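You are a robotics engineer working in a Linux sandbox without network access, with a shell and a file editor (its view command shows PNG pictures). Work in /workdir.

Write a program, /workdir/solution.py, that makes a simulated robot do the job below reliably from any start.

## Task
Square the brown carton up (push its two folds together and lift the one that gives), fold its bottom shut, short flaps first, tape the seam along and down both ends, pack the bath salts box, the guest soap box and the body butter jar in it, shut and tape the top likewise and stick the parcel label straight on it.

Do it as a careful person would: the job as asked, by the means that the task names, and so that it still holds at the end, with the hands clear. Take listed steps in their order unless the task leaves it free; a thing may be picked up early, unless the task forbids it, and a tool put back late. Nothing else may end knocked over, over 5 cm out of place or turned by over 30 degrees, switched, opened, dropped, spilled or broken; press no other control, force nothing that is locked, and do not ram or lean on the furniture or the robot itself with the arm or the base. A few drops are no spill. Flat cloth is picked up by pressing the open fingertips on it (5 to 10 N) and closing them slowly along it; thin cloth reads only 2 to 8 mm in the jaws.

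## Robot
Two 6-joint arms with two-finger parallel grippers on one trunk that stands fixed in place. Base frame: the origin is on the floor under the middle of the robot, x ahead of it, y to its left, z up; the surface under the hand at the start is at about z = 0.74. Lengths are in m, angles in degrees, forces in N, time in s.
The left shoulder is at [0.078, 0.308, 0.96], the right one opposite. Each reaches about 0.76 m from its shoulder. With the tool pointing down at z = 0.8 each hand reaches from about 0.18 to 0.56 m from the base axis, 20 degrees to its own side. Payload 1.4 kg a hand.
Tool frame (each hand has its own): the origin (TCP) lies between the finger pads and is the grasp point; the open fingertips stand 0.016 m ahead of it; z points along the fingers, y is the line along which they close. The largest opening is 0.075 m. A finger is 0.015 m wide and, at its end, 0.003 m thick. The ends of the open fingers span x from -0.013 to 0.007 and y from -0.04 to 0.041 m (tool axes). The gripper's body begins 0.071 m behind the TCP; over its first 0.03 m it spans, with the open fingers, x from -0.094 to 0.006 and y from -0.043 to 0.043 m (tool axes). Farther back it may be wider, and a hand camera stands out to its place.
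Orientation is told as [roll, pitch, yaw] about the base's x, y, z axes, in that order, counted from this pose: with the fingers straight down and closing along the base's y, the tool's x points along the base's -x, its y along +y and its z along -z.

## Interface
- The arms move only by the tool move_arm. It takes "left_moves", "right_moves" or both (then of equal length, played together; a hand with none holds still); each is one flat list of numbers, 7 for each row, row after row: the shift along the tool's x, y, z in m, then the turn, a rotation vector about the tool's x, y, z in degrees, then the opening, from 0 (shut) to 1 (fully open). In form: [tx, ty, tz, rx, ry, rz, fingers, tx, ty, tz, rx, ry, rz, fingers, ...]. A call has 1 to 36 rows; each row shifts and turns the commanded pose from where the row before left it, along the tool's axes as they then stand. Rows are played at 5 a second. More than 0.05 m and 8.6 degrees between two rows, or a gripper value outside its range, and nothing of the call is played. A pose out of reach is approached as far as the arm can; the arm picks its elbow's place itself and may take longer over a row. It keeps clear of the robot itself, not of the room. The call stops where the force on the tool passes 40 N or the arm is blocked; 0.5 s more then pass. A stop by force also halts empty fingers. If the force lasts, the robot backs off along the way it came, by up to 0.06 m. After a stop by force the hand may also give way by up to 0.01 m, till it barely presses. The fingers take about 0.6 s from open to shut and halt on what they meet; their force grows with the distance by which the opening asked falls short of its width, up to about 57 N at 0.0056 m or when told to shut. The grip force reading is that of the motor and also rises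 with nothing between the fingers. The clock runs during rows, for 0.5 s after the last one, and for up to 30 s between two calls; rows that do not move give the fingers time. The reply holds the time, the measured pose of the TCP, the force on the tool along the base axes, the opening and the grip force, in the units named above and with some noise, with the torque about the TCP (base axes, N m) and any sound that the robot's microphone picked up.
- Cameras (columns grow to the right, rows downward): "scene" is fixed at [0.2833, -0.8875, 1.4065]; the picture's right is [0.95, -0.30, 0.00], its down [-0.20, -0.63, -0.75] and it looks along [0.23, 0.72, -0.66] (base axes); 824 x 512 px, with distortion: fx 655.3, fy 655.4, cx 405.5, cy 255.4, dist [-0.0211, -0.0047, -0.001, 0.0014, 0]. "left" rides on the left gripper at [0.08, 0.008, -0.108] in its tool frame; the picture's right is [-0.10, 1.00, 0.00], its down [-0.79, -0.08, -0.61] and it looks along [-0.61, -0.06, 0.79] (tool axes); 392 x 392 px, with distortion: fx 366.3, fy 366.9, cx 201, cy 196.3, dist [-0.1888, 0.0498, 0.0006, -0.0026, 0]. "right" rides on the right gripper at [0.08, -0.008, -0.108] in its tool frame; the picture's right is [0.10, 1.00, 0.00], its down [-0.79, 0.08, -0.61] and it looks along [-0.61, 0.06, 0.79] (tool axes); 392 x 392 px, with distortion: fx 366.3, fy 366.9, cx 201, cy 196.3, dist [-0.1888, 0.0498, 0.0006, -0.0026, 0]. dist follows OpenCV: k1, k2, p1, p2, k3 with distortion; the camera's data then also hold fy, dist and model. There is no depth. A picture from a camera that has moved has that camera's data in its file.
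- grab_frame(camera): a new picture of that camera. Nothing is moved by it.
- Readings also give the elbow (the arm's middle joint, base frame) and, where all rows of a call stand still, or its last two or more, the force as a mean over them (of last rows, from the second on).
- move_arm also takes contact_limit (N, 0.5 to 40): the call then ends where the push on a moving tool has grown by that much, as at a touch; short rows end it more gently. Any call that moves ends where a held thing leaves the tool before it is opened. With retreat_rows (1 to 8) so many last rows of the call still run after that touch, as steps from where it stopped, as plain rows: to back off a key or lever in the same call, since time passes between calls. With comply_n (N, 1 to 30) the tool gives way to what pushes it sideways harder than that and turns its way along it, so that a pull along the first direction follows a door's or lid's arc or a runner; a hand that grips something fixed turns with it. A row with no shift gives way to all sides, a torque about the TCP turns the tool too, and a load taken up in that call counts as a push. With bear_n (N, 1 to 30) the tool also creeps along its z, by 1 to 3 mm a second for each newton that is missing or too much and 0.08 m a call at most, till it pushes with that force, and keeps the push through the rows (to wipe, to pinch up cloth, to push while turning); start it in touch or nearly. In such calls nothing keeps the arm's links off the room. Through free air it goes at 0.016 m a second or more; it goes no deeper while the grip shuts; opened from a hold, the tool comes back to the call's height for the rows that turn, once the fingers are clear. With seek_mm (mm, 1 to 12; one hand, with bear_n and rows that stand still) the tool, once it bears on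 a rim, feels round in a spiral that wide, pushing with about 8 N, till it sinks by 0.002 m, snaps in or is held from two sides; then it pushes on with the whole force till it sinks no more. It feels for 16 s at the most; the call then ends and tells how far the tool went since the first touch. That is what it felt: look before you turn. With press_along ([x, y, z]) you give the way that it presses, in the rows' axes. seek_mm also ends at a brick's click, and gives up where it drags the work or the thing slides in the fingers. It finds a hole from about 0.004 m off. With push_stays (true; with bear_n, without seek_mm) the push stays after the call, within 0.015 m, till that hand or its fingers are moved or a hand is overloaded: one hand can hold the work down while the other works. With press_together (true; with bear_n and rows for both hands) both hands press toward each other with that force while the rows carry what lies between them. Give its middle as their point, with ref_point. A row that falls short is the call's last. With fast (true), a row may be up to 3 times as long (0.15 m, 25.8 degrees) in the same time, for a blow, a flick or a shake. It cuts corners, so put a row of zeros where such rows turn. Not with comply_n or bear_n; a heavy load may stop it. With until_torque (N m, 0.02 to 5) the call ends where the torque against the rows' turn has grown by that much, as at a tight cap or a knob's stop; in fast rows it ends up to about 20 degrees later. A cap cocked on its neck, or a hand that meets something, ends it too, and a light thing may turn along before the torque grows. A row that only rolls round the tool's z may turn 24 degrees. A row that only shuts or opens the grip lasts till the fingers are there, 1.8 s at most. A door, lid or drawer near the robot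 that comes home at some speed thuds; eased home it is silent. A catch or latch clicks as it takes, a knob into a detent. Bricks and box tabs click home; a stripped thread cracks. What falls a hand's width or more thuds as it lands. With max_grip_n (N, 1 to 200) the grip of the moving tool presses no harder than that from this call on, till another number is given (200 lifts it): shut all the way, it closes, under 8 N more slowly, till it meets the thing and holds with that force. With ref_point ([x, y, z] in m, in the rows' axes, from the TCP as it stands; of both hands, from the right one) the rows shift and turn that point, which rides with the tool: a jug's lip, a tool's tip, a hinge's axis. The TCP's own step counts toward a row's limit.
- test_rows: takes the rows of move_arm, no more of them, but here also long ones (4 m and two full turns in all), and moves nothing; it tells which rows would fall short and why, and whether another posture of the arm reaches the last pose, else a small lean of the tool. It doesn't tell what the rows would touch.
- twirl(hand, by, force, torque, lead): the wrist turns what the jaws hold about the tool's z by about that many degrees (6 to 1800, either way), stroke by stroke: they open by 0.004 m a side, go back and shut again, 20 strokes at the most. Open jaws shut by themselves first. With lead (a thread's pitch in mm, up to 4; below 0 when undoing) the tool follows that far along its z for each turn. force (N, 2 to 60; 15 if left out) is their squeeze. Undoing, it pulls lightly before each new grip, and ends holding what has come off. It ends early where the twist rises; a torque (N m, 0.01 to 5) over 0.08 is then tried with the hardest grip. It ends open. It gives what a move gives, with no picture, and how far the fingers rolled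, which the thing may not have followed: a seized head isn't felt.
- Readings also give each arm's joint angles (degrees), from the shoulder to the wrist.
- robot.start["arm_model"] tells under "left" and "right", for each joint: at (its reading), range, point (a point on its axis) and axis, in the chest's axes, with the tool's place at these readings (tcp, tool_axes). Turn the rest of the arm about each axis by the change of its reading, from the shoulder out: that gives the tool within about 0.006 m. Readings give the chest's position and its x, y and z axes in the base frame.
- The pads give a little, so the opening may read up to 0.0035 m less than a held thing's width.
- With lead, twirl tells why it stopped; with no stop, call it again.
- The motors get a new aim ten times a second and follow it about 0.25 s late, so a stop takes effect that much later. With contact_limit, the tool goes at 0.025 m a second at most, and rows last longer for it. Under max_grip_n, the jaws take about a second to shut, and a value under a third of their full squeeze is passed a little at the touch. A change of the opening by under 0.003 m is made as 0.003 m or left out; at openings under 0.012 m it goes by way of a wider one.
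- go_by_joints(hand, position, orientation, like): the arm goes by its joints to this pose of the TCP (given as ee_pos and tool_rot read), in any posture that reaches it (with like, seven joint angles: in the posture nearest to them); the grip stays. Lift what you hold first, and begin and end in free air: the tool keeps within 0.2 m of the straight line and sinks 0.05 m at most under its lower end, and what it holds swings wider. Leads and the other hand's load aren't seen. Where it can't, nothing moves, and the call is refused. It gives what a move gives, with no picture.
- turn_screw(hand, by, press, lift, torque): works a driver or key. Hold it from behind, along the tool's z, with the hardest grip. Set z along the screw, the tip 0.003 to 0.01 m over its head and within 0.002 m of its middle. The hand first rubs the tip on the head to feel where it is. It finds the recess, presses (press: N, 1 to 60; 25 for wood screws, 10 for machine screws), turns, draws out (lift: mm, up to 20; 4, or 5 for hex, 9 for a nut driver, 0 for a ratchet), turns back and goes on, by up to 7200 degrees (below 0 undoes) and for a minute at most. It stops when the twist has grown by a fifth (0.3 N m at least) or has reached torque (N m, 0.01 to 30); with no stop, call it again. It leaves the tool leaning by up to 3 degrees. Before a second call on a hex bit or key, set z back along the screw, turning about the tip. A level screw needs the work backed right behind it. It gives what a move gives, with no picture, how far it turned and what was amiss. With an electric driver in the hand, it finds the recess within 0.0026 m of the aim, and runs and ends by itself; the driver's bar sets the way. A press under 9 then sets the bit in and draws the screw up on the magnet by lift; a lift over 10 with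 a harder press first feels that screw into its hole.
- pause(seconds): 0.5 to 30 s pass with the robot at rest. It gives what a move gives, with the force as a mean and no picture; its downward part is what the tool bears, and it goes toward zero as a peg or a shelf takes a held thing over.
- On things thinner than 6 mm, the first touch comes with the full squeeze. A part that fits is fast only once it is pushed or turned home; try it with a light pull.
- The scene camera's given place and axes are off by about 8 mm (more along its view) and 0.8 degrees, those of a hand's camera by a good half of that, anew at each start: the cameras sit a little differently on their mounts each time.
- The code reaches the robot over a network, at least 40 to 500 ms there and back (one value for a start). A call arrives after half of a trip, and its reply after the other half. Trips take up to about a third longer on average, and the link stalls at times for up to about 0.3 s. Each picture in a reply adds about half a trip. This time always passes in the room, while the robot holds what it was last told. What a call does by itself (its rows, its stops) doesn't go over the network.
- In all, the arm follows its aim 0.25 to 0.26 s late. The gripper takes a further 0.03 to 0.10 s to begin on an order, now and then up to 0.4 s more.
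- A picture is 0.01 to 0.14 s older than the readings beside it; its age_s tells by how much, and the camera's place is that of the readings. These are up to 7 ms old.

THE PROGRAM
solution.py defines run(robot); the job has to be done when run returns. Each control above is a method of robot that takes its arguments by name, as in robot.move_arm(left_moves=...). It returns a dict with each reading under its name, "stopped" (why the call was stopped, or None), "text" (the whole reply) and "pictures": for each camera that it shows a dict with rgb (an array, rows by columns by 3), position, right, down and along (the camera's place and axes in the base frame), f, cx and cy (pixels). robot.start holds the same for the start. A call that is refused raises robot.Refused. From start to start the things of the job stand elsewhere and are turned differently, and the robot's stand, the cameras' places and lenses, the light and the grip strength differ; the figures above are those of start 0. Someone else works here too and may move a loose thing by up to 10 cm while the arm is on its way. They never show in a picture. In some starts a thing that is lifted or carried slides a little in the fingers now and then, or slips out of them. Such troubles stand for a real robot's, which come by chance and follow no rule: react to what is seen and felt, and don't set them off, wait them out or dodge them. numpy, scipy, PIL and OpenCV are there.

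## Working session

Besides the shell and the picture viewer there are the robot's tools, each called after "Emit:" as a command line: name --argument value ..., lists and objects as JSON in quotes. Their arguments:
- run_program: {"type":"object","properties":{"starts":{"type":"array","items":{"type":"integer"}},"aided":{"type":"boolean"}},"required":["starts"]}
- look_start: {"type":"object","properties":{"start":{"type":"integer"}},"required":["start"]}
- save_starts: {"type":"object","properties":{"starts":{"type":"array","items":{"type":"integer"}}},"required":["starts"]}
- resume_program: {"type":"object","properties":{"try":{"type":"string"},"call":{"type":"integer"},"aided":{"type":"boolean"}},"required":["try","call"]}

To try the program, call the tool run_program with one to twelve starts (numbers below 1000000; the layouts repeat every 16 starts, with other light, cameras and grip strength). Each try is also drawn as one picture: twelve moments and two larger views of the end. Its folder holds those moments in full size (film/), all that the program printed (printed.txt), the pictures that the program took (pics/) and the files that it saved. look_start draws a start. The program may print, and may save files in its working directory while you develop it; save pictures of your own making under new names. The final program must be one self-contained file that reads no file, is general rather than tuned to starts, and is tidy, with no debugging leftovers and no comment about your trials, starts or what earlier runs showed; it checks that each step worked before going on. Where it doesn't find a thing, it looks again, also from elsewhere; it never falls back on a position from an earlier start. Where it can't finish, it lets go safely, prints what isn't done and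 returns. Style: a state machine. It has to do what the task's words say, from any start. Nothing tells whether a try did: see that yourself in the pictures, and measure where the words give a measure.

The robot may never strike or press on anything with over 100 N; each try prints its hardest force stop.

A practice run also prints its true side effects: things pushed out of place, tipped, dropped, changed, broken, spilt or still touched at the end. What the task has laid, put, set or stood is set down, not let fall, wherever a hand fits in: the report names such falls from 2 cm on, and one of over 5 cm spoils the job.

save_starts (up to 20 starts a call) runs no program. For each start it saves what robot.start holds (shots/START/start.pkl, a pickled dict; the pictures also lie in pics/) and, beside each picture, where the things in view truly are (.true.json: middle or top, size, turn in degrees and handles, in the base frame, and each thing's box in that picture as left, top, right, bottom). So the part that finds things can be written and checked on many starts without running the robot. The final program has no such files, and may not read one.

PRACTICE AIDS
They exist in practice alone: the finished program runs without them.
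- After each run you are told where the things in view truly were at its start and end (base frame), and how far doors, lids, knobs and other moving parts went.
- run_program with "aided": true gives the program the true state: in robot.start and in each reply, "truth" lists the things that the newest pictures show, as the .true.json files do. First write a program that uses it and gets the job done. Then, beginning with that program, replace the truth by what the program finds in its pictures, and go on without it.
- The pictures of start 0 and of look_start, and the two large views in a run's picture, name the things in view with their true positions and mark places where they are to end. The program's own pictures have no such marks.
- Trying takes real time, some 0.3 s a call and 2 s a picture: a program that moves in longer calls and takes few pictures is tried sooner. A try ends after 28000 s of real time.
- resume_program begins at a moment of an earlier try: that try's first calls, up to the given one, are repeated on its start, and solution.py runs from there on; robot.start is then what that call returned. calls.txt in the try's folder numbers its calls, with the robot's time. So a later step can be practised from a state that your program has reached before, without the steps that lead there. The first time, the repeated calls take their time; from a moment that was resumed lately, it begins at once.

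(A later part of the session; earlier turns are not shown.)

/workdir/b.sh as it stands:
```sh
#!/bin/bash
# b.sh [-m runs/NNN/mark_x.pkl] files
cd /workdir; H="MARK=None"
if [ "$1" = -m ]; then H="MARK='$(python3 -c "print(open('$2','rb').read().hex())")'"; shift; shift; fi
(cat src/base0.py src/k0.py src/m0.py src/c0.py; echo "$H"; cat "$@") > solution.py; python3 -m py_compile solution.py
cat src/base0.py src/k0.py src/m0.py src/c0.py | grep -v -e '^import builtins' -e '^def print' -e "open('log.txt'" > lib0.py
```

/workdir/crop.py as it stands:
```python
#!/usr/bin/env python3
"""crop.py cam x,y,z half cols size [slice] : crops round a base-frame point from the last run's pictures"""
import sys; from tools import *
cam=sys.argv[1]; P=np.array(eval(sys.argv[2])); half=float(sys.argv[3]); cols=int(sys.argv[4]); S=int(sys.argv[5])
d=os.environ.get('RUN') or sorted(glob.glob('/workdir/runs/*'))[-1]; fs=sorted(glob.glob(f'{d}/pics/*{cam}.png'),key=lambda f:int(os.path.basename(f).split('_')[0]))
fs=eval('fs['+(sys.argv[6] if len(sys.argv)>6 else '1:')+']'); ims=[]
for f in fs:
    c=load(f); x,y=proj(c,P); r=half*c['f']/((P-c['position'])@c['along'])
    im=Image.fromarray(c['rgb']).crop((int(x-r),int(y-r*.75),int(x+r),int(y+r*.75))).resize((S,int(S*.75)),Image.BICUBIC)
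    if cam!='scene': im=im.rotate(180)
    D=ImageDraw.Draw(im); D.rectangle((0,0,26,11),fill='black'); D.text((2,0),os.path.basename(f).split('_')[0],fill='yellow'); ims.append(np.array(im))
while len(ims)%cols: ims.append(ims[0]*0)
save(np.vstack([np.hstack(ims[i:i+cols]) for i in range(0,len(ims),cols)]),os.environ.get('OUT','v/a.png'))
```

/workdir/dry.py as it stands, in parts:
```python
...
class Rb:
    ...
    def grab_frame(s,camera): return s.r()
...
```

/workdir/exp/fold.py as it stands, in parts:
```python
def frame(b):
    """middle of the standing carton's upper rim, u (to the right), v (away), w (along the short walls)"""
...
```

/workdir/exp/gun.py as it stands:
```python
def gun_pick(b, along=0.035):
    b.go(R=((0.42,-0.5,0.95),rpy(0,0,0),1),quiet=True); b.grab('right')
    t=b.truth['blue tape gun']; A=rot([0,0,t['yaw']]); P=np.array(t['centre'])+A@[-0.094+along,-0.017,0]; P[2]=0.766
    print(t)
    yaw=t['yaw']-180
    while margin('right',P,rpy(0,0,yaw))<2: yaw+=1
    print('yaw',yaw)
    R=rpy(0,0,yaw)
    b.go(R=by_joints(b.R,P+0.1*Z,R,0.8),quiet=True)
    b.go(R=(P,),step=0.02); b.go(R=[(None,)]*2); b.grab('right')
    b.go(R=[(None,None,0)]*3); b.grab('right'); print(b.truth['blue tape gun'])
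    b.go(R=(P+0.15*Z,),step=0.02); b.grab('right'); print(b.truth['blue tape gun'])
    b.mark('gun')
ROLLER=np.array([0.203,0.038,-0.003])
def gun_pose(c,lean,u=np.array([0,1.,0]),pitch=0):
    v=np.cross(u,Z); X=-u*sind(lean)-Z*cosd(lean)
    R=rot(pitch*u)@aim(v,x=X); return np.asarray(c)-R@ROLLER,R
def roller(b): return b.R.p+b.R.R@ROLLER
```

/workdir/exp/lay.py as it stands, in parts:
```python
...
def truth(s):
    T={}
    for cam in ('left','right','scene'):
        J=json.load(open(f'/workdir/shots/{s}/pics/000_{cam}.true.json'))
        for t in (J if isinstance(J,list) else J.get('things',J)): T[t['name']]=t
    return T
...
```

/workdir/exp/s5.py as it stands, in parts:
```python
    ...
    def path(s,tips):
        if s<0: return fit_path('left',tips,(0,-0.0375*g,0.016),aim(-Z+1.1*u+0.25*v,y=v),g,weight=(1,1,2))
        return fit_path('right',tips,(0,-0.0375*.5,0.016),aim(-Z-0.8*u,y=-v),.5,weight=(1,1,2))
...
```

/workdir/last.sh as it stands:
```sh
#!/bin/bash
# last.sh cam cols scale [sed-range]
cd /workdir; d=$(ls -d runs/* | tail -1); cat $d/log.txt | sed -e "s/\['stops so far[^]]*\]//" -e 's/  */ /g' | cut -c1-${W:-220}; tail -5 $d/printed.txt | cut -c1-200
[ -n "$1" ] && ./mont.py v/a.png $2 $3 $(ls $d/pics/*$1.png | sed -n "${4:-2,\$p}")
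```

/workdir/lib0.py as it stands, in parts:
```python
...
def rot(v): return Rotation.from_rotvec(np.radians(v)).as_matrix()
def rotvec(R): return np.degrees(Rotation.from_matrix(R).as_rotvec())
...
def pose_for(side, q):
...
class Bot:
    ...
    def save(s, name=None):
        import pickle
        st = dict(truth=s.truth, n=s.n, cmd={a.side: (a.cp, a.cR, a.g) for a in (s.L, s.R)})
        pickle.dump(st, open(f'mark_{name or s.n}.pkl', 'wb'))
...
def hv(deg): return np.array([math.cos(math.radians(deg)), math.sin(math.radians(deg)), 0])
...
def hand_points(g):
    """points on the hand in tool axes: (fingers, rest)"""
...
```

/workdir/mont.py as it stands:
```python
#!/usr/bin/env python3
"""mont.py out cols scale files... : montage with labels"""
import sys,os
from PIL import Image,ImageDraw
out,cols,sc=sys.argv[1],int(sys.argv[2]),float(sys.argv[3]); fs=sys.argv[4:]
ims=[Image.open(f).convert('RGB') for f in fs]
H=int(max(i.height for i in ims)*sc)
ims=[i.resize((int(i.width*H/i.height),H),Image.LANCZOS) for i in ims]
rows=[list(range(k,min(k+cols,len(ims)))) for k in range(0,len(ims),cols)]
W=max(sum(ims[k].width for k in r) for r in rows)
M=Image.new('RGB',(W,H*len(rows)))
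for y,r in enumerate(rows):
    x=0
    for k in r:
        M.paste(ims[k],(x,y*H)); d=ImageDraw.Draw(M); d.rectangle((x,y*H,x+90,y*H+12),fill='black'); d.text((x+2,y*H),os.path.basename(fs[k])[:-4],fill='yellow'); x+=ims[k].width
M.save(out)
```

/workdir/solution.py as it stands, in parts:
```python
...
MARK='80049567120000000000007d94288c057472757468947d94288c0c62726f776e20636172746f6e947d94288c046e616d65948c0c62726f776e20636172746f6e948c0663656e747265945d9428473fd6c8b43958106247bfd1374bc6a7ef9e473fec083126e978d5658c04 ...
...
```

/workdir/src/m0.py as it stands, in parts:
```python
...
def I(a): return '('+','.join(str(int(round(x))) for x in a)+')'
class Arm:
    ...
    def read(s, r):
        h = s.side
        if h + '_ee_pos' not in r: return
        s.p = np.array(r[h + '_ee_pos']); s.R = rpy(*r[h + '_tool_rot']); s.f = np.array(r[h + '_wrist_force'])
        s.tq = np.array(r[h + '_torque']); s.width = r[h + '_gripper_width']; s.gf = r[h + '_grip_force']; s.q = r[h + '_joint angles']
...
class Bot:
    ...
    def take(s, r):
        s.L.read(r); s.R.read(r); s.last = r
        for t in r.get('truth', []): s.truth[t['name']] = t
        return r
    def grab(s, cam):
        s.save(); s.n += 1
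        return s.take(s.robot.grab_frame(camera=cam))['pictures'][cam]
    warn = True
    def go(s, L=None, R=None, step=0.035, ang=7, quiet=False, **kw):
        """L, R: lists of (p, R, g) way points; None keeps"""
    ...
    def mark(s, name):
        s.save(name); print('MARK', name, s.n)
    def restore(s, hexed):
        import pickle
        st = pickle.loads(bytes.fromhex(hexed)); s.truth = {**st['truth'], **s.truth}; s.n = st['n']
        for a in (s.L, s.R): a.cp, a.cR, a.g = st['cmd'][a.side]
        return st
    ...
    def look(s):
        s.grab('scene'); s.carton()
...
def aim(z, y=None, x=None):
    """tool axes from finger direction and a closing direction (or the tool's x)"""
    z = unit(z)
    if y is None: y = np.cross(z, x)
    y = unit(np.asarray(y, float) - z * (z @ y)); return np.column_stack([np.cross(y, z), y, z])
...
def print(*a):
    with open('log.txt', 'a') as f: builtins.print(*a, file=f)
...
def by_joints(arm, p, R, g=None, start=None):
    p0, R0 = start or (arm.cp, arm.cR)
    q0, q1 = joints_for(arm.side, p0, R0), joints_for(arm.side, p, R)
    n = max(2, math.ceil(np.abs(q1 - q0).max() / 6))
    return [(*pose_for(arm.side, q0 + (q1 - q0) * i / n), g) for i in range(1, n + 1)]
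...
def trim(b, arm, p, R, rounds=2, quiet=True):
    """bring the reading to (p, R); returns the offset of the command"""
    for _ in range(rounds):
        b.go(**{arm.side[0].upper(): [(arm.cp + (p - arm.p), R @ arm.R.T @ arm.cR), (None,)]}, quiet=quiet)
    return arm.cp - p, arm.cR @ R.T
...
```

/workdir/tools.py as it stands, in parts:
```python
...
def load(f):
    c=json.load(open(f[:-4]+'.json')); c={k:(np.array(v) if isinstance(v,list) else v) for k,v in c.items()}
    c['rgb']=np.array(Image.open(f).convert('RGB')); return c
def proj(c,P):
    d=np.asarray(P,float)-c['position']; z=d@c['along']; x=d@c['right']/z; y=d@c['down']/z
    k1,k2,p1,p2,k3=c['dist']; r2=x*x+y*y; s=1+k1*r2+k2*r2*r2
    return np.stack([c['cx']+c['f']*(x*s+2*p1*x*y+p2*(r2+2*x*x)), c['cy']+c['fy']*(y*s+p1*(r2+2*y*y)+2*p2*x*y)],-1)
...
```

Emit:
resume_program --try "046_start5" --call 85 --aided true

```text
start 5: the program ran to its end; ended at 130 s after 26 calls; force stops 0; side effects: pc carton back bottom is still touched; pc carton front bottom is still touched; picture: runs/054_start5/film.png
truly, at the start (base frame, m): brown carton middle [0.511, -0.173, 0.742], turned -94.0 degrees; bath salts box middle [0.54, 0.1, 0.763], turned -90.0 degrees; brown carton inside top [0.466, -0.17, 0.828], turned -94.0 degrees; guest soap box middle [0.445, 0.142, 0.759], turned -90.0 degrees; body butter jar middle [0.445, 0.045, 0.764], turned -90.0 degrees; parcel label middle [0.684, 0.07, 0.815], turned -90.0 degrees; brown carton left bottom flap middle [0.424, -0.132, 0.749], turned to 0.0 degrees (shut 90.0, open 0.0); brown carton front bottom flap middle [0.417, -0.166, 0.742], turned to 0.0 degrees (shut 90.0, open 0.0); brown carton back bottom flap middle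 [0.406, -0.336, 0.752], turned to 0.0 degrees (shut 90.0, open 0.0); brown carton left wall middle [0.513, -0.138, 0.749], turned to 2.0 degrees (shut 90.0, open 0.0); brown carton right bottom flap middle [0.408, -0.371, 0.745], turned to -0.0 degrees (shut 90.0, open 0.0); brown carton back wall middle [0.5, -0.342, 0.752], turned to 178.0 degrees (shut 90.0, open 0.0); brown carton right wall middle [0.497, -0.377, 0.745], turned to 2.0 degrees (shut 90.0, open 0.0); brown carton left top flap middle [0.603, -0.144, 0.749], turned to 0.0 degrees (shut 90.0, open 0.0); brown carton front top flap middle [0.605, -0.179, 0.742], turned to 0.0 degrees (shut 90.0, open 0.0); toiletries tray middle [0.49, 0.1, 0.745], turned -90.0 degrees
truly, at the end (base frame, m): brown carton middle [0.347, -0.267, 0.876], turned -94.0 degrees; bath salts box middle [0.54, 0.1, 0.763], turned -90.0 degrees; brown carton inside top [0.434, -0.273, 0.921], turned -94.0 degrees; guest soap box middle [0.445, 0.142, 0.759], turned -90.0 degrees; parcel label middle [0.684, 0.07, 0.815], turned -90.0 degrees; brown carton left bottom flap middle [0.44, -0.193, 0.923], turned to 90.0 degrees (shut 90.0, open 0.0); brown carton back bottom flap middle [0.478, -0.272, 0.934], turned to 80.6 degrees (shut 90.0, open 0.0); brown carton front bottom flap middle [0.39, -0.27, 0.927], turned to 90.2 degrees (shut 90.0, open 0.0); brown carton left wall middle [0.442, -0.149, 0.876], turned to 91.0 degrees (shut 90.0, open 0.0); brown carton back wall middle [0.521, -0.275, 0.876], turned to 89.0 degrees (shut 90.0, open 0.0); brown carton right bottom flap middle [0.428, -0.35, 0.923], turned to 90.0 degrees (shut 90.0, open 0.0); brown carton right wall middle [0.426, -0.393, 0.876], turned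 to 91.0 degrees (shut 90.0, open 0.0); brown carton left top flap middle [0.442, -0.15, 0.786], turned to 0.6 degrees (shut 90.0, open 0.0); brown carton back top flap middle [0.522, -0.275, 0.783], turned to -2.2 degrees (shut 90.0, open 0.0); brown carton front top flap middle [0.35, -0.267, 0.783], turned to 3.1 degrees (shut 90.0, open 0.0); brown carton right top flap middle [0.426, -0.393, 0.786], turned to -0.4 degrees (shut 90.0, open 0.0)
truly, parts that move: brown carton left bottom flap turns from 90 (shut) to 0 (open) degrees: 0 at the start, 0 to 90 on the way, 90 at the end; brown carton front bottom flap turns from 90 (shut) to 0 (open) degrees: 0 at the start, -1.4 to 90.3 on the way, 90.2 at the end; brown carton back bottom flap turns from 90 (shut) to 0 (open) degrees: 0 at the start, 0 to 90.3 on the way, 80.6 at the end; brown carton left wall turns from 90 (shut) to 0 (open) degrees: 2 at the start, 2 to 91 on the way, 91 at the end; brown carton right bottom flap turns from 90 (shut) to 0 (open) degrees: -0 at the start, -0 to 90 on the way, 90 at the end; brown carton back wall turns from 90 (shut) to 0 (open) degrees: 178 at the start, 89 to 178 on the way, 89 at the end; brown carton right wall turns from 90 (shut) to 0 (open) degrees: 2 at the start, 2 to 91 on the way, 91 at the end; brown carton left top flap turns from 90 (shut) to 0 (open) degrees: 0 at the start, 0 to 0.7 on the way, 0.6 at the end
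```

```bash
cd /workdir; ./last.sh; ./crop.py scene 0.44,-0.26,0.96 0.2 4 340 -8:
```

```text
 carton (356,-269,876) -84.0 90 bbf=24 bw=90 fbf=-1 ftf=1 lbf=84 ltf=1 lw=90 rbf=84 rw=90
frame (441,-261,926) [ 0.1045 -0.9945 0. ] [0.9951 0.0993 0. ]
(28,43,-86)
 carton (356,-269,876) -84.0 90 bbf=24 bw=90 fbf=-1 ftf=1 lbf=84 ltf=1 lw=90 rbf=84 rw=90
#90 t117.2 L p(375,-217,1011) e(-15,-2,-1) eR(-1,3,-2) f(-11,8,-3) w49 R p(498,-301,997) e(34,3,5) eR(1,-8,0) f(10,0,9) w0 
 carton (351,-269,876) -87.0 90 bbf=29 btf=-2 bw=90 fbf=8 ftf=3 lbf=84 ltf=1 lw=90 rbf=85 rw=90
#92 t118.6 L p(369,-218,1008) e(-8,-2,-4) eR(0,2,-2) f(6,-8,3) w49 R p(480,-302,964) e(17,2,4) eR(1,-4,-1) f(-4,2,3) w0 
 carton (347,-267,876) -94.0 90 bbf=66 btf=-2 bw=89 fbf=5 ftf=3 lbf=89 ltf=1 lw=91 rbf=88 rw=91
#94 t119.9 R p(479,-301,944) e(5,2,10) eR(1,-2,-1) f(-3,-3,17) w0 
 carton (348,-267,876) -94.0 90 bbf=90 btf=-2 bw=89 fbf=4 ftf=2 lbf=90 ltf=1 lw=91 rbf=90 rw=91
MARK far 95
#96 t121.2 L p(378,-220,1006) e(-19,5,-8) eR(2,4,-2) f(-13,13,0) w49 R p(474,-302,942) e(22,3,8) eR(1,-6,-1) f(7,-3,18) w0 
 carton (349,-267,876) -94.0 90 bbf=90 btf=-1 bw=89 fbf=10 ftf=2 lbf=90 ltf=1 lw=91 rbf=90 rw=91
 tip v,z (14,66)
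 [-0.12 -0.08 -0.08] [ 0.05 0.05 -0.1 ]
#98 t122.4 L p(387,-219,1003) e(-29,3,-7) eR(1,7,-3) f(-14,12,-2) w49 R p(475,-303,942) e(36,4,7) eR(2,-9,-1) f(7,-2,14) w0 
 carton (351,-267,876) -94.0 90 bbf=90 bw=89 fbf=14 ftf=1 lbf=90 ltf=1 lw=91 rbf=90 rw=91
 tip v,z (20,65)
 [-0.12 -0.19 -0.05] [ 0.02 0.12 -0.06]
#100 t123.6 L p(396,-220,999) e(-31,1,-4) eR(1,7,-3) f(-14,11,3) w49 R p(475,-303,941) e(40,4,7) eR(2,-10,-1) f(10,-1,17) w0 
 carton (351,-267,876) -94.0 90 bbf=90 bw=89 fbf=27 ftf=1 lbf=90 ltf=1 lw=91 rbf=90 rw=91
 tip v,z (29,61)
 [-0.12 -0.18 -0.12] [ 0.21 0.3 -0.08]
#102 t124.9 L p(409,-221,990) e(-25,0,1) eR(0,6,-3) f(-8,6,7) w49 R p(478,-302,942) e(31,3,8) eR(2,-9,-1) f(4,-3,17) w0 
 carton (353,-267,876) -94.0 90 bbf=90 btf=1 bw=89 fbf=48 lbf=90 ltf=1 lw=91 rbf=90 rw=91
 tip v,z (40,51)
 [-0.02 -0.3 0.01] [ 0.16 0.35 -0.12]
#104 t126.1 L p(428,-230,979) e(-10,-10,10) eR(-3,2,-2) f(2,-5,7) w49 R p(478,-302,944) e(15,2,10) eR(1,-5,0) f(-1,-3,17) w0 
 carton (348,-267,876) -94.0 90 bbf=90 btf=-2 bw=89 fbf=74 ftf=2 lbf=90 ltf=1 lw=91 rbf=90 rw=91
 tip v,z (64,40)
 [-0.08 -0.25 0.08] [ 0. 0.32 -0.12]
#106 t127.4 L p(436,-230,963) e(1,-10,12) eR(-3,-1,-1) f(7,-8,6) w49 R p(475,-301,944) e(5,2,10) eR(1,-2,0) f(-3,-3,15) w0 
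 carton (344,-267,876) -94.0 90 bbf=90 btf=-4 bw=89 fbf=90 ftf=5 lbf=90 ltf=1 lw=91 rbf=90 rw=91
 tip v,z (76,23)
 [-0.06 -0.17 0.11] [ 0. 0.24 -0.03]
#108 t128.7 L p(435,-237,961) e(6,-16,28) eR(-6,-3,-1) f(3,-3,10) w49 R p(475,-301,944) e(1,2,10) eR(1,-1,0) f(-4,-3,16) w0 
 carton (344,-267,876) -94.0 90 bbf=90 btf=-4 bw=89 fbf=90 ftf=5 lbf=90 ltf=1 lw=91 rbf=90 rw=91
 tip v,z (75,21)
 [-0.07 -0.12 0.08] [ 0. 0.24 -0.08]
#110 t130.4 R p(477,-400,1030) e(-2,0,-3) eR(0,1,-1) f(1,-1,-2) w0 
 carton (347,-267,876) -94.0 90 bbf=81 btf=-2 bw=89 fbf=90 ftf=3 lbf=90 ltf=1 lw=91 rbf=90 rw=91
MARK long 111
```

View /workdir/v/a.png

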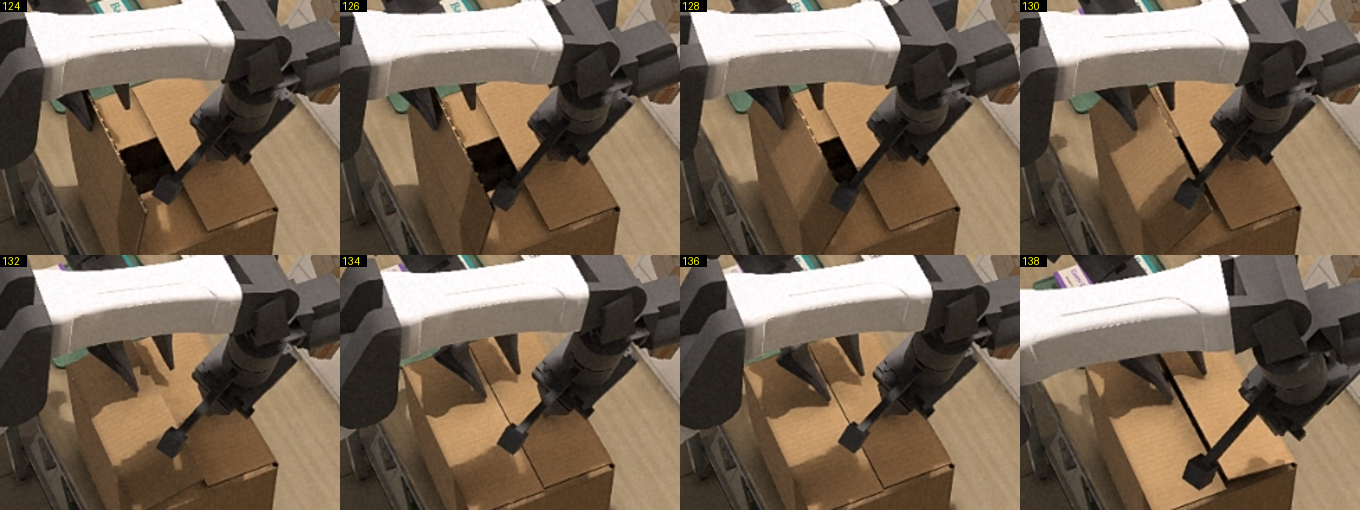

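```bash
cd /workdir; cat tools.py | head -40; ls runs/054_start5/pics | tail -4; cat > /tmp/a.py <<'E'
import json,sys,pickle; sys.path.insert(0,'/workdir')
from lib0 import *
from tools import *
c=load('runs/054_start5/pics/136_scene.png')
L=[json.loads(l) for l in open('runs/054_start5/lag.txt')]
im=Image.fromarray(c['rgb']); S=6; x0,y0=proj(c,np.array([.44,-.26,.95])); x0=int(x0-100);y0=int(y0-70)
im=im.crop((x0,y0,x0+200,y0+140)).resize((200*S,140*S),Image.BICUBIC); D=ImageDraw.Draw(im)
def dot(P,col):
    x,y=proj(c,P); x=(x-x0+.5)*S;y=(y-y0+.5)*S; D.ellipse((x-3,y-3,x+3,y+3),fill=col)
for l in L:
    if l[0]==108:
        p,R=pose_for(l[1],l[3]); print(l[1],p,l[3],l[4])
        for P in np.vstack(hand_points(.65 if l[1]=='left' else 0)): dot(p+R@P,'red')
T=pickle.load(open('runs/054_start5/mark_109.pkl','rb'))['truth']
t=T['brown carton']; u=hv(t['yaw']); v=np.cross(Z,u); m=np.array(t['centre'])+.087*v; m[2]=.929
for a in (-1,1):
    for b in (-1,0,1): dot(m+a*.122*u+b*.087*v,'lime')
im.save('v/a.png')
E
python3 /tmp/a.py
```

```text
from lib0 import *
import json,glob,os,pickle
from PIL import Image, ImageDraw
def load(f):
    c=json.load(open(f[:-4]+'.json')); c={k:(np.array(v) if isinstance(v,list) else v) for k,v in c.items()}
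    c['rgb']=np.array(Image.open(f).convert('RGB')); return c
def proj(c,P):
    d=np.asarray(P,float)-c['position']; z=d@c['along']; x=d@c['right']/z; y=d@c['down']/z
    k1,k2,p1,p2,k3=c['dist']; r2=x*x+y*y; s=1+k1*r2+k2*r2*r2
    return np.stack([c['cx']+c['f']*(x*s+2*p1*x*y+p2*(r2+2*x*x)), c['cy']+c['fy']*(y*s+p1*(r2+2*y*y)+2*p2*x*y)],-1)
def rect(c,o,u,v,ur,vr,res=0.0004,grid=0.02):
    a=np.arange(ur[0],ur[1],res); b=np.arange(vr[0],vr[1],res)
    P=np.asarray(o)+a[None,:,None]*np.asarray(u)+b[:,None,None]*np.asarray(v)
    m=proj(c,P).astype(np.float32); im=cv2.remap(c['rgb'],m[...,0],m[...,1],cv2.INTER_CUBIC)
    if grid:
        for t in np.arange(math.ceil(ur[0]/grid),ur[1]/grid):
            x=int((t*grid-ur[0])/res); im[::4,min(x,im.shape[1]-1)]=(255,255,0) if t else (255,0,0); cv2.putText(im,f'{t*grid*100:.0f}',(x+2,12),0,0.4,(0,255,255))
        for t in np.arange(math.ceil(vr[0]/grid),vr[1]/grid):
            y=int((t*grid-vr[0])/res); im[min(y,im.shape[0]-1),::4]=(255,255,0) if t else (255,0,0); cv2.putText(im,f'{t*grid*100:.0f}',(2,y-2),0,0.4,(0,255,255))
    return im
def save(im,f='v/a.png'): Image.fromarray(im).save(f)
def tri(obs):
    cams=[(load(f),np.array(p,float)) for f,p in obs]
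    r=least_squares(lambda P:np.concatenate([proj(c,P)-p for c,p in cams]),[0.3,0,0.8]); return r.x,np.abs(r.fun).max()
136_scene.json
136_scene.png
138_scene.json
138_scene.png
left [ 0.4348 -0.2373  0.961 ] [51.28, 49.48, 57.72, 13.37, 69.97, -18.77] [51.3, 49.5, 0.0, 57.7, 13.4, 70.0, -18.8]
right [ 0.4754 -0.3011  0.9442] [-7.16, 46.44, 49.57, 86.16, 66.12, -24.36] [-7.2, 46.5, 0.0, 49.5, 86.2, 66.1, -24.4]
```

View /workdir/v/a.png

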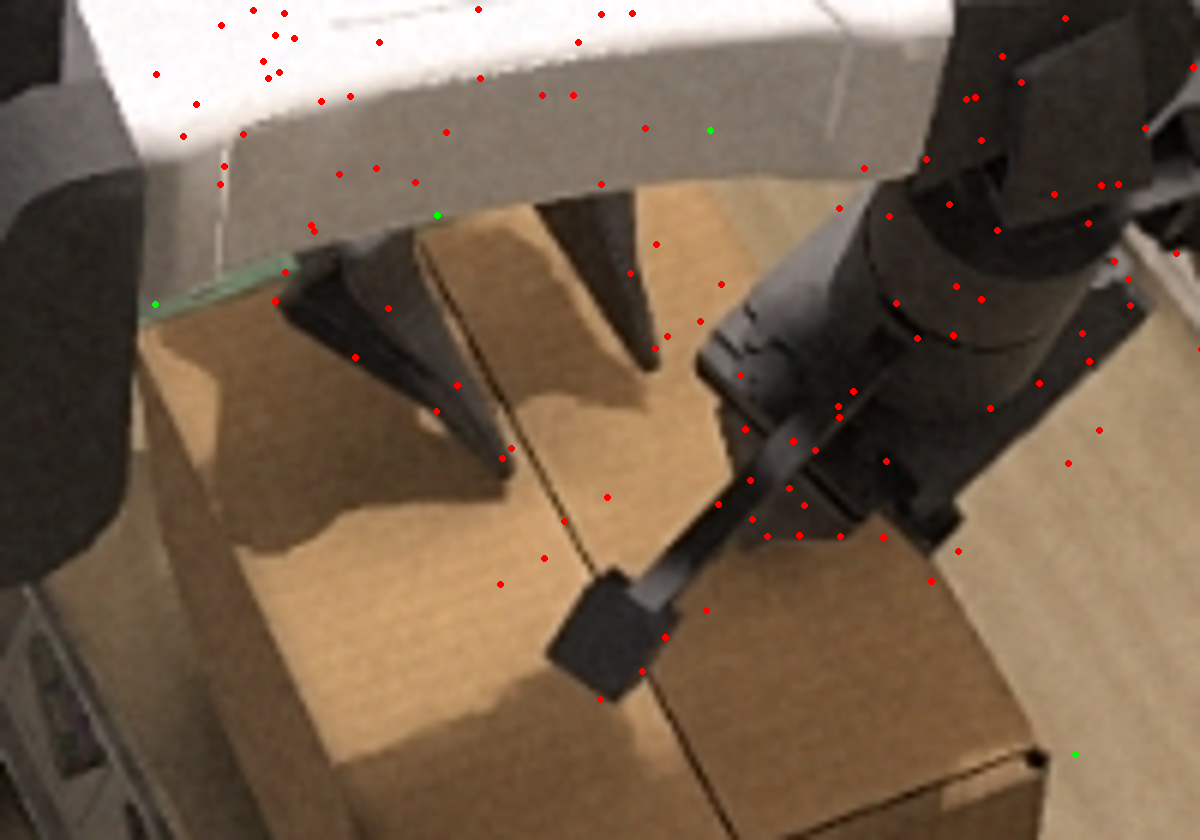

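```bash
cd /workdir; ls shots/5 shots/5/pics; python3 -c "
import json
for c in ('left','right'):
    t=json.load(open(f'shots/5/pics/000_{c}.true.json')); print(c,str(t)[:900])
"; ls runs/054_start5/pics | head -4; cat runs/054_start5/pics/136_scene.json; ls pics | head
```

```text
shots/5:
pics
start.pkl

shots/5/pics:
000_left.json
000_left.png
000_left.true.json
000_right.json
000_right.png
000_right.true.json
000_scene.json
000_scene.png
000_scene.true.json
left {'time_s': 0.0, 'things': [{'name': 'brown carton', 'centre': [0.511, -0.173, 0.742], 'size': [0.24, 0.101, 0.004], 'yaw': -94.0, 'tilt': 0, 'foot_top_z': [0.74, 0.743]}, {'name': 'bath salts box', 'centre': [0.54, 0.1, 0.763], 'size': [0.12, 0.052, 0.038], 'yaw': -90.0, 'tilt': 0, 'foot_top_z': [0.744, 0.782], 'box': [-11, 239, 47, 288]}, {'name': 'brown carton inside', 'top': [0.466, -0.17, 0.828], 'size': [0.228, 0.158], 'yaw': -94.0}, {'name': 'guest soap box', 'centre': [0.445, 0.142, 0.759], 'size': [0.078, 0.05, 0.03], 'yaw': -90.0, 'tilt': 0, 'foot_top_z': [0.744, 0.774], 'box': [-11, 186, 43, 234]}, {'name': 'body butter jar', 'centre': [0.445, 0.045, 0.764], 'size': [0.05, 0.05, 0.04], 'yaw': -90.0, 'tilt': 0, 'foot_top_z': [0.744, 0.784]}, {'name': 'parcel label', 'centre': [0.684, 0.07, 0.815], 'size': [0.076, 0.114, 0.0], 'yaw': -90.0, 'tilt': 0, 'foot_top_z': [0.814, 0.816]
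right {'time_s': 0.0, 'things': [{'name': 'brown carton', 'centre': [0.511, -0.173, 0.742], 'size': [0.24, 0.101, 0.004], 'yaw': -94.0, 'tilt': 0, 'foot_top_z': [0.74, 0.743], 'box': [138, 153, 277, 232]}, {'name': 'bath salts box', 'centre': [0.54, 0.1, 0.763], 'size': [0.12, 0.052, 0.038], 'yaw': -90.0, 'tilt': 0, 'foot_top_z': [0.744, 0.782], 'box': [345, 213, 411, 263]}, {'name': 'brown carton inside', 'top': [0.466, -0.17, 0.828], 'size': [0.228, 0.158], 'yaw': -94.0}, {'name': 'guest soap box', 'centre': [0.445, 0.142, 0.759], 'size': [0.078, 0.05, 0.03], 'yaw': -90.0, 'tilt': 0, 'foot_top_z': [0.744, 0.774], 'box': [382, 163, 411, 210]}, {'name': 'body butter jar', 'centre': [0.445, 0.045, 0.764], 'size': [0.05, 0.05, 0.04], 'yaw': -90.0, 'tilt': 0, 'foot_top_z': [0.744, 0.784], 'box': [333, 157, 381, 207]}, {'name': 'parcel label', 'centre': [0.684, 0.07, 0.815], 'size': [0.076, 0.114,
111_scene.json
111_scene.png
112_scene.json
112_scene.png
{"position": [0.1417, -0.8919, 1.8191], "right": [0.8903, -0.4553, 0.0], "down": [-0.3602, -0.7043, -0.6117], "along": [0.2785, 0.5446, -0.7911], "f": 677.0, "cx": 405.5, "cy": 255.4, "fy": 677.1, "dist": [-0.0211, -0.0047, -0.001, 0.0014, 0], "model": "radial", "age_s": 0.042}
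```

```bash
cd /workdir; ls runs/028_start8/pics runs/029_start8/pics runs/030_start8/pics runs/032_start8/pics | tr '\n' ' '; cat exp/g3.py exp/g4.py; cat mont.py
```

```text
runs/028_start8/pics: 000_left.json 000_left.png 000_right.json 000_right.png 000_scene.json 000_scene.png 002_right.json 002_right.png 007_right.json 007_right.png 010_right.json 010_right.png 012_right.json 012_right.png 015_scene.json 015_scene.png 018_left.json 018_left.png 020_left.json 020_left.png 023_left.json 023_left.png 025_left.json 025_left.png  runs/029_start8/pics: 016_scene.json 016_scene.png 021_left.json 021_left.png 023_left.json 023_left.png 028_left.json 028_left.png 030_left.json 030_left.png  runs/030_start8/pics: 017_scene.json 017_scene.png 025_left.json 025_left.png 026_scene.json 026_scene.png 028_left.json 028_left.png 029_scene.json 029_scene.png 031_left.json 031_left.png 032_scene.json 032_scene.png 034_left.json 034_left.png 035_scene.json 035_scene.png 037_left.json 037_left.png 038_scene.json 038_scene.png 040_left.json 040_left.png 041_scene.json 041_scene.png  runs/032_start8/pics: 031_scene.json 031_scene.png 037_scene.json 037_scene.png 039_scene.json 039_scene.png 044_scene.json 044_scene.png 046_scene.json 046_scene.png 051_scene.json 051_scene.png 053_scene.json 053_scene.png def run(robot):
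    b=Bot(robot); b.restore(MARK)
    def G(c,l): 
        p,R=gun_pose(c,l); return (p+dp,dR@R)
    p,R=gun_pose([0.476,-0.42,0.80],0)
    pl,Rl=view_pose('left',np.array([0.33,-0.02,0.88]),[0.476,-0.33,0.77],b.L.cR)
    b.go(R=(p+0.02*Z,R)); dp,dR=trim(b,b.R,p,R); print(dp,rotvec(dR),b.R,roller(b))
    b.go(L=by_joints(b.L,pl,Rl,1))
    def show():
        b.grab('left'); b.look(); print('    roller',I(roller(b)*1000),b.R.tq,b.truth['blue tape gun']['foot_top_z'],[n for n in b.truth if 'tape' in n])
    b.go(R=G([0.476,-0.42,0.77],0),step=0.01); show()
    b.go(R=G([0.476,-0.42,0.745],0),step=0.01); show()
    b.mark('touch',dp=dp,dR=dR)
    for y in (-0.38,-0.33,-0.26):
        b.go(R=G([0.476,y,0.745],0),step=0.01); show()
    b.mark('laid',dp=dp,dR=dR)
    b.go(R=G([0.476,-0.22,0.80],0),step=0.01); show()
    print(b.last['text'])
def run(robot):
    b=Bot(robot); m=b.restore(MARK); dp,dR=m['dp'],m['dR']
    def G(c,l): 
        p,R=gun_pose(c,l); return (p+dp,dR@R)
    def show():
        b.look(); print('    roller',I(roller(b)*1000),b.R.tq,b.truth['blue tape gun']['foot_top_z'],[n for n in b.truth if 'tape' in n])
    b.go(L=by_joints(b.L,np.array([0.3,0.3,0.95]),rpy(0,0,0)),quiet=True)
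    for x,y,l,z in ((0.57,-0.42,0,0.725),(0.57,-0.42,-28,0.725),(0.52,-0.2,0,0.725)):
        b.go(R=[(b.R.cp+0.03*Z,),G([x,y,0.79],l)],quiet=True)
        b.go(R=G([x,y,z],l),step=0.02)
        b.go(R=G([x,y+0.1,z],l),step=0.015); show()
        b.go(R=G([x,y+0.13,0.79],l),step=0.02); show()
#!/usr/bin/env python3
"""mont.py out cols scale files... : montage with labels"""
import sys,os
from PIL import Image,ImageDraw
out,cols,sc=sys.argv[1],int(sys.argv[2]),float(sys.argv[3]); fs=sys.argv[4:]
ims=[Image.open(f).convert('RGB') for f in fs]
H=int(max(i.height for i in ims)*sc)
ims=[i.resize((int(i.width*H/i.height),H),Image.LANCZOS) for i in ims]
rows=[list(range(k,min(k+cols,len(ims)))) for k in range(0,len(ims),cols)]
W=max(sum(ims[k].width for k in r) for r in rows)
M=Image.new('RGB',(W,H*len(rows)))
for y,r in enumerate(rows):
    x=0
    for k in r:
        M.paste(ims[k],(x,y*H)); d=ImageDraw.Draw(M); d.rectangle((x,y*H,x+90,y*H+12),fill='black'); d.text((x+2,y*H),os.path.basename(fs[k])[:-4],fill='yellow'); x+=ims[k].width
M.save(out)
```

```bash
cd /workdir; ./mont.py v/a.png 3 1.2 runs/028_start8/pics/002_right.png runs/028_start8/pics/020_left.png runs/029_start8/pics/021_left.png runs/029_start8/pics/023_left.png runs/029_start8/pics/028_left.png runs/030_start8/pics/028_left.png
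```

```text
(no output)
```

View /workdir/v/a.png

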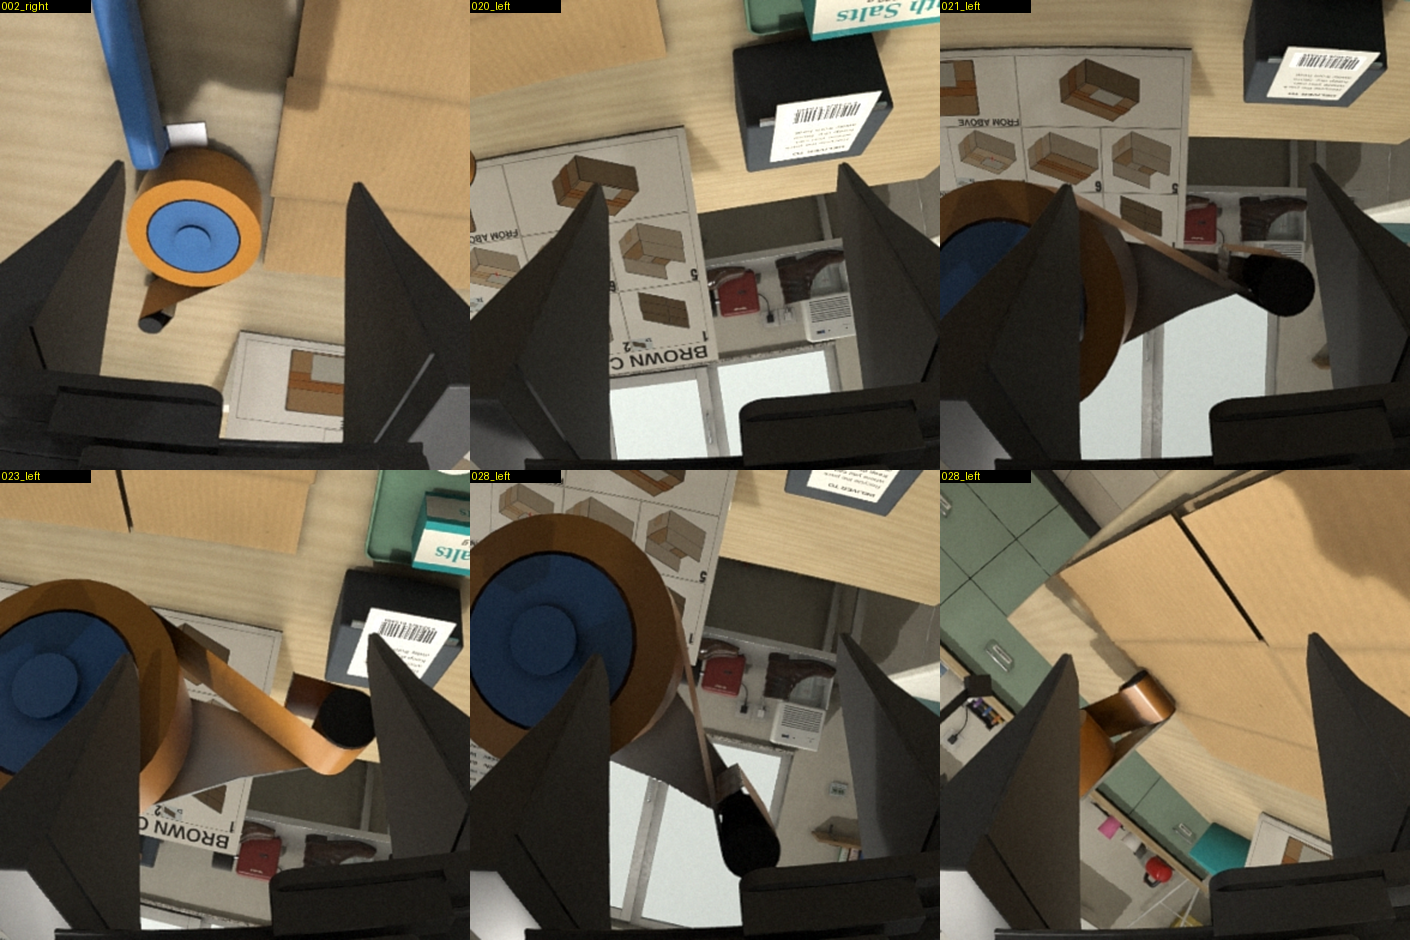

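```bash
cd /workdir; python3 - <<'E'
s=open('src/m0.py').read()
s=s.replace("""        return s.take(s.robot.grab_frame(camera=cam))['pictures'][cam]
""","""        r = s.take(s.robot.grab_frame(camera=cam))
        import pickle
        pickle.dump(dict(n=s.n, cam=cam, time=r['time'], truth=r.get('truth'), all=s.truth, arms={a.side: (a.p, a.R, a.width, a.q, a.f) for a in (s.L, s.R)}, meta={k: v for k, v in r['pictures'][cam].items() if k != 'rgb'}), open('obs.pkl', 'ab'))
        return r['pictures'][cam]
""")
open('src/m0.py','w').write(s)
E
cat > exp/tp1.py <<'E'
def run(robot):
    b=Bot(robot); b.restore(MARK); b.look()
    m,u,v,w=frame(b); print('frame',I(m*1000),u,w)
    z=b.L.cR[:,2]; R=rot(-5*u)@aim(z,y=np.cross(Z,z)); 
    print(I(R[:,1]*100),I(b.L.cR[:,1]*100))
    b.go(L=(b.L.cp+0.006*Z-0.008*v,R)); b.look(); b.grab('left'); print(b.last['truth'][:2])
    gun_pick(b)
    p,R=gun_pose(m+0.17*u+0.03*Z,-35,-u)
    b.go(R=by_joints(b.R,p+0.03*Z,R)); dp,dR=trim(b,b.R,p,R); print(dp,rotvec(dR),b.R,I(roller(b)*1000))
    b.look(); b.grab('left'); print(b.truth['blue tape gun'])
    b.mark('armed')
E
./b.sh -m runs/054_start5/mark_long.pkl exp/fold.py exp/gun.py exp/tp1.py
```

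```text
(no output)
```

Emit:
resume_program --try "054_start5" --call 111 --aided true

```text
start 5: the program crashed; ended at 131 s after 1 calls; force stops 0; side effects: pc carton back bottom is still touched; pc carton front bottom is still touched; picture: runs/055_start5/film.png
truly, at the start (base frame, m): brown carton middle [0.511, -0.173, 0.742], turned -94.0 degrees; bath salts box middle [0.54, 0.1, 0.763], turned -90.0 degrees; brown carton inside top [0.466, -0.17, 0.828], turned -94.0 degrees; guest soap box middle [0.445, 0.142, 0.759], turned -90.0 degrees; body butter jar middle [0.445, 0.045, 0.764], turned -90.0 degrees; parcel label middle [0.684, 0.07, 0.815], turned -90.0 degrees; brown carton left bottom flap middle [0.424, -0.132, 0.749], turned to 0.0 degrees (shut 90.0, open 0.0); brown carton front bottom flap middle [0.417, -0.166, 0.742], turned to 0.0 degrees (shut 90.0, open 0.0); brown carton back bottom flap middle [0.406, -0.336, 0.752], turned to 0.0 degrees (shut 90.0, open 0.0); brown carton left wall middle [0.513, -0.138, 0.749], turned to 2.0 degrees (shut 90.0, open 0.0); brown carton right bottom flap middle [0.408, -0.371, 0.745], turned to -0.0 degrees (shut 90.0, open 0.0); brown carton back wall middle [0.5, -0.342, 0.752], turned to 178.0 degrees (shut 90.0, open 0.0); brown carton right wall middle [0.497, -0.377, 0.745], turned to 2.0 degrees (shut 90.0, open 0.0); brown carton left top flap middle [0.603, -0.144, 0.749], turned to 0.0 degrees (shut 90.0, open 0.0); brown carton front top flap middle [0.605, -0.179, 0.742], turned to 0.0 degrees (shut 90.0, open 0.0); toiletries tray middle [0.49, 0.1, 0.745], turned -90.0 degrees
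truly, at the end (base frame, m): brown carton middle [0.347, -0.267, 0.876], turned -94.0 degrees; bath salts box middle [0.54, 0.1, 0.763], turned -90.0 degrees; brown carton inside top [0.434, -0.273, 0.921], turned -94.0 degrees; guest soap box middle [0.445, 0.142, 0.759], turned -90.0 degrees; parcel label middle [0.684, 0.07, 0.815], turned -90.0 degrees; brown carton left bottom flap middle [0.44, -0.193, 0.923], turned to 90.0 degrees (shut 90.0, open 0.0); brown carton back bottom flap middle [0.478, -0.272, 0.934], turned to 80.6 degrees (shut 90.0, open 0.0); brown carton front bottom flap middle [0.39, -0.27, 0.927], turned to 90.2 degrees (shut 90.0, open 0.0); brown carton left wall middle [0.442, -0.149, 0.876], turned to 91.0 degrees (shut 90.0, open 0.0); brown carton back wall middle [0.521, -0.275, 0.876], turned to 89.0 degrees (shut 90.0, open 0.0); brown carton right bottom flap middle [0.428, -0.35, 0.923], turned to 90.0 degrees (shut 90.0, open 0.0); brown carton right wall middle [0.426, -0.393, 0.876], turned to 91.0 degrees (shut 90.0, open 0.0); brown carton left top flap middle [0.442, -0.15, 0.786], turned to 0.6 degrees (shut 90.0, open 0.0); brown carton back top flap middle [0.522, -0.275, 0.783], turned to -2.2 degrees (shut 90.0, open 0.0); brown carton front top flap middle [0.35, -0.267, 0.783], turned to 3.1 degrees (shut 90.0, open 0.0); brown carton right top flap middle [0.426, -0.393, 0.786], turned to -0.4 degrees (shut 90.0, open 0.0)
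truly, parts that move: brown carton left bottom flap turns from 90 (shut) to 0 (open) degrees: 0 at the start, 0 to 90 on the way, 90 at the end; brown carton front bottom flap turns from 90 (shut) to 0 (open) degrees: 0 at the start, -1.4 to 90.3 on the way, 90.2 at the end; brown carton back bottom flap turns from 90 (shut) to 0 (open) degrees: 0 at the start, 0 to 90.3 on the way, 80.6 at the end; brown carton left wall turns from 90 (shut) to 0 (open) degrees: 2 at the start, 2 to 91 on the way, 91 at the end; brown carton right bottom flap turns from 90 (shut) to 0 (open) degrees: -0 at the start, -0 to 90 on the way, 90 at the end; brown carton back wall turns from 90 (shut) to 0 (open) degrees: 178 at the start, 89 to 178 on the way, 89 at the end; brown carton right wall turns from 90 (shut) to 0 (open) degrees: 2 at the start, 2 to 91 on the way, 91 at the end; brown carton left top flap turns from 90 (shut) to 0 (open) degrees: 0 at the start, 0 to 0.7 on the way, 0.6 at the end
Traceback (most recent call last):
  File "solution.py", line 340, in run
    b=Bot(robot); b.restore(MARK); b.look()
                                   ~~~~~~^^
  File "solution.py", line 140, in look
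    s.grab('scene'); s.carton()
    ~~~~~~^^^^^^^^^
  File "solution.py", line 79, in grab
    pickle.dump(dict(n=s.n, cam=cam, time=r['time'], truth=r.get('truth'), all=s.truth, arms={a.side: (a.p, a.R, a.width, a.q, a.f) for a in (s.L, s.R)}, meta={k: v for k, v in r['pictures'][cam].items() if k != 'rgb'}), open('obs.pkl', 'ab'))
                                          ~^^^^^^^^
KeyError: 'time'
```

```bash
cd /workdir; W=500 ./last.sh; d=$(ls -d runs/* | tail -1); ./mont.py v/a.png 3 0.8 $(ls $d/pics/*left.png) $(ls $d/pics/*right.png | tail -3) $(ls $d/pics/*scene.png | tail -1)
```

```text
    ~~~~~~^^^^^^^^^
  File "solution.py", line 79, in grab
    pickle.dump(dict(n=s.n, cam=cam, time=r['time'], truth=r.get('truth'), all=s.truth, arms={a.side: (a.p, a.R, a.width, a.q, a.f) for a in (s.L, s.R)}, meta={k: v for k, v in r['pictures'][cam].item
                                          ~^^^^^^^^
KeyError: 'time'cat: runs/055_start5/log.txt: No such file or directory
ls: cannot access 'runs/055_start5/pics/*left.png': No such file or directory
ls: cannot access 'runs/055_start5/pics/*right.png': No such file or directory
```

View /workdir/v/a.png

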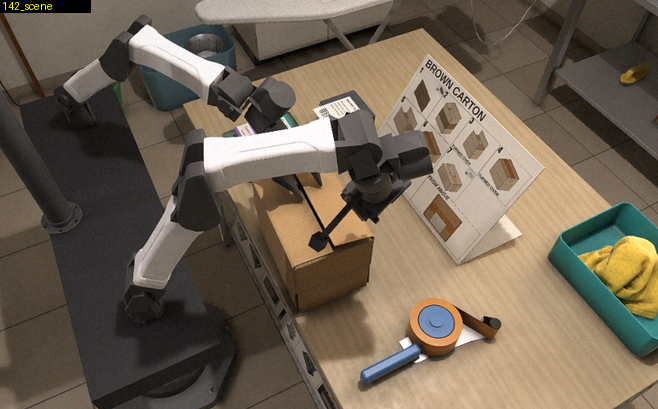

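```bash
cd /workdir; sed -i "s/time=r\['time'\], truth/truth/" src/m0.py; ./b.sh -m runs/054_start5/mark_long.pkl exp/fold.py exp/gun.py exp/tp1.py
```

```text
(no output)
```

Emit:
resume_program --try "054_start5" --call 111 --aided true

```text
start 5: the program ran to its end; ended at 155 s after 19 calls; force stops 0; side effects: pc carton back bottom is still touched; pc carton front bottom is still touched; pc gun is still touched; picture: runs/056_start5/film.png
truly, at the start (base frame, m): brown carton middle [0.511, -0.173, 0.742], turned -94.0 degrees; bath salts box middle [0.54, 0.1, 0.763], turned -90.0 degrees; brown carton inside top [0.466, -0.17, 0.828], turned -94.0 degrees; guest soap box middle [0.445, 0.142, 0.759], turned -90.0 degrees; body butter jar middle [0.445, 0.045, 0.764], turned -90.0 degrees; parcel label middle [0.684, 0.07, 0.815], turned -90.0 degrees; brown carton left bottom flap middle [0.424, -0.132, 0.749], turned to 0.0 degrees (shut 90.0, open 0.0); brown carton front bottom flap middle [0.417, -0.166, 0.742], turned to 0.0 degrees (shut 90.0, open 0.0); brown carton back bottom flap middle [0.406, -0.336, 0.752], turned to 0.0 degrees (shut 90.0, open 0.0); brown carton left wall middle [0.513, -0.138, 0.749], turned to 2.0 degrees (shut 90.0, open 0.0); brown carton right bottom flap middle [0.408, -0.371, 0.745], turned to -0.0 degrees (shut 90.0, open 0.0); brown carton back wall middle [0.5, -0.342, 0.752], turned to 178.0 degrees (shut 90.0, open 0.0); brown carton right wall middle [0.497, -0.377, 0.745], turned to 2.0 degrees (shut 90.0, open 0.0); brown carton left top flap middle [0.603, -0.144, 0.749], turned to 0.0 degrees (shut 90.0, open 0.0); brown carton front top flap middle [0.605, -0.179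, 0.742], turned to 0.0 degrees (shut 90.0, open 0.0); toiletries tray middle [0.49, 0.1, 0.745], turned -90.0 degrees
truly, at the end (base frame, m): brown carton middle [0.349, -0.267, 0.876], turned -94.0 degrees; bath salts box middle [0.54, 0.1, 0.763], turned -90.0 degrees; brown carton inside top [0.435, -0.273, 0.921], turned -94.0 degrees; guest soap box middle [0.445, 0.142, 0.759], turned -90.0 degrees; body butter jar middle [0.446, 0.051, 0.764], turned -90.0 degrees; parcel label middle [0.684, 0.07, 0.815], turned -90.0 degrees; brown carton left bottom flap middle [0.441, -0.193, 0.924], turned to 89.5 degrees (shut 90.0, open 0.0); brown carton back bottom flap middle [0.479, -0.272, 0.931], turned to 85.2 degrees (shut 90.0, open 0.0); brown carton front bottom flap middle [0.392, -0.27, 0.93], turned to 85.6 degrees (shut 90.0, open 0.0); blue tape gun middle [0.41, -0.572, 1.045], turned 82.0 degrees; brown carton left wall middle [0.443, -0.15, 0.876], turned to 90.9 degrees (shut 90.0, open 0.0); brown carton back wall middle [0.522, -0.275, 0.876], turned to 89.1 degrees (shut 90.0, open 0.0); brown carton right bottom flap middle [0.43, -0.35, 0.924], turned to 89.6 degrees (shut 90.0, open 0.0); brown carton right wall middle [0.428, -0.393, 0.876], turned to 90.9 degrees (shut 90.0, open 0.0); brown carton front top flap middle [0.35, -0.267, 0.783], turned to 2.1 degrees (shut 90.0, open 0.0); brown carton right top flap middle [0.428, -0.393, 0.787], turned to -0.4 degrees (shut 90.0, open 0.0)
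truly, parts that move: brown carton left bottom flap turns from 90 (shut) to 0 (open) degrees: 0 at the start, 0 to 90 on the way, 89.5 at the end; brown carton front bottom flap turns from 90 (shut) to 0 (open) degrees: 0 at the start, 0 to 90.2 on the way, 85.6 at the end; brown carton back bottom flap turns from 90 (shut) to 0 (open) degrees: 0 at the start, 0 to 85.2 on the way, 85.2 at the end; brown carton left wall turns from 90 (shut) to 0 (open) degrees: 2 at the start, 2 to 91 on the way, 90.9 at the end; brown carton right bottom flap turns from 90 (shut) to 0 (open) degrees: -0 at the start, -0 to 90 on the way, 89.6 at the end; brown carton back wall turns from 90 (shut) to 0 (open) degrees: 178 at the start, 89 to 178 on the way, 89.1 at the end; brown carton right wall turns from 90 (shut) to 0 (open) degrees: 2 at the start, 2 to 91 on the way, 90.9 at the end; brown carton left top flap turns from 90 (shut) to 0 (open) degrees: 0 at the start, 0 to 0.6 on the way, 0.6 at the end
```

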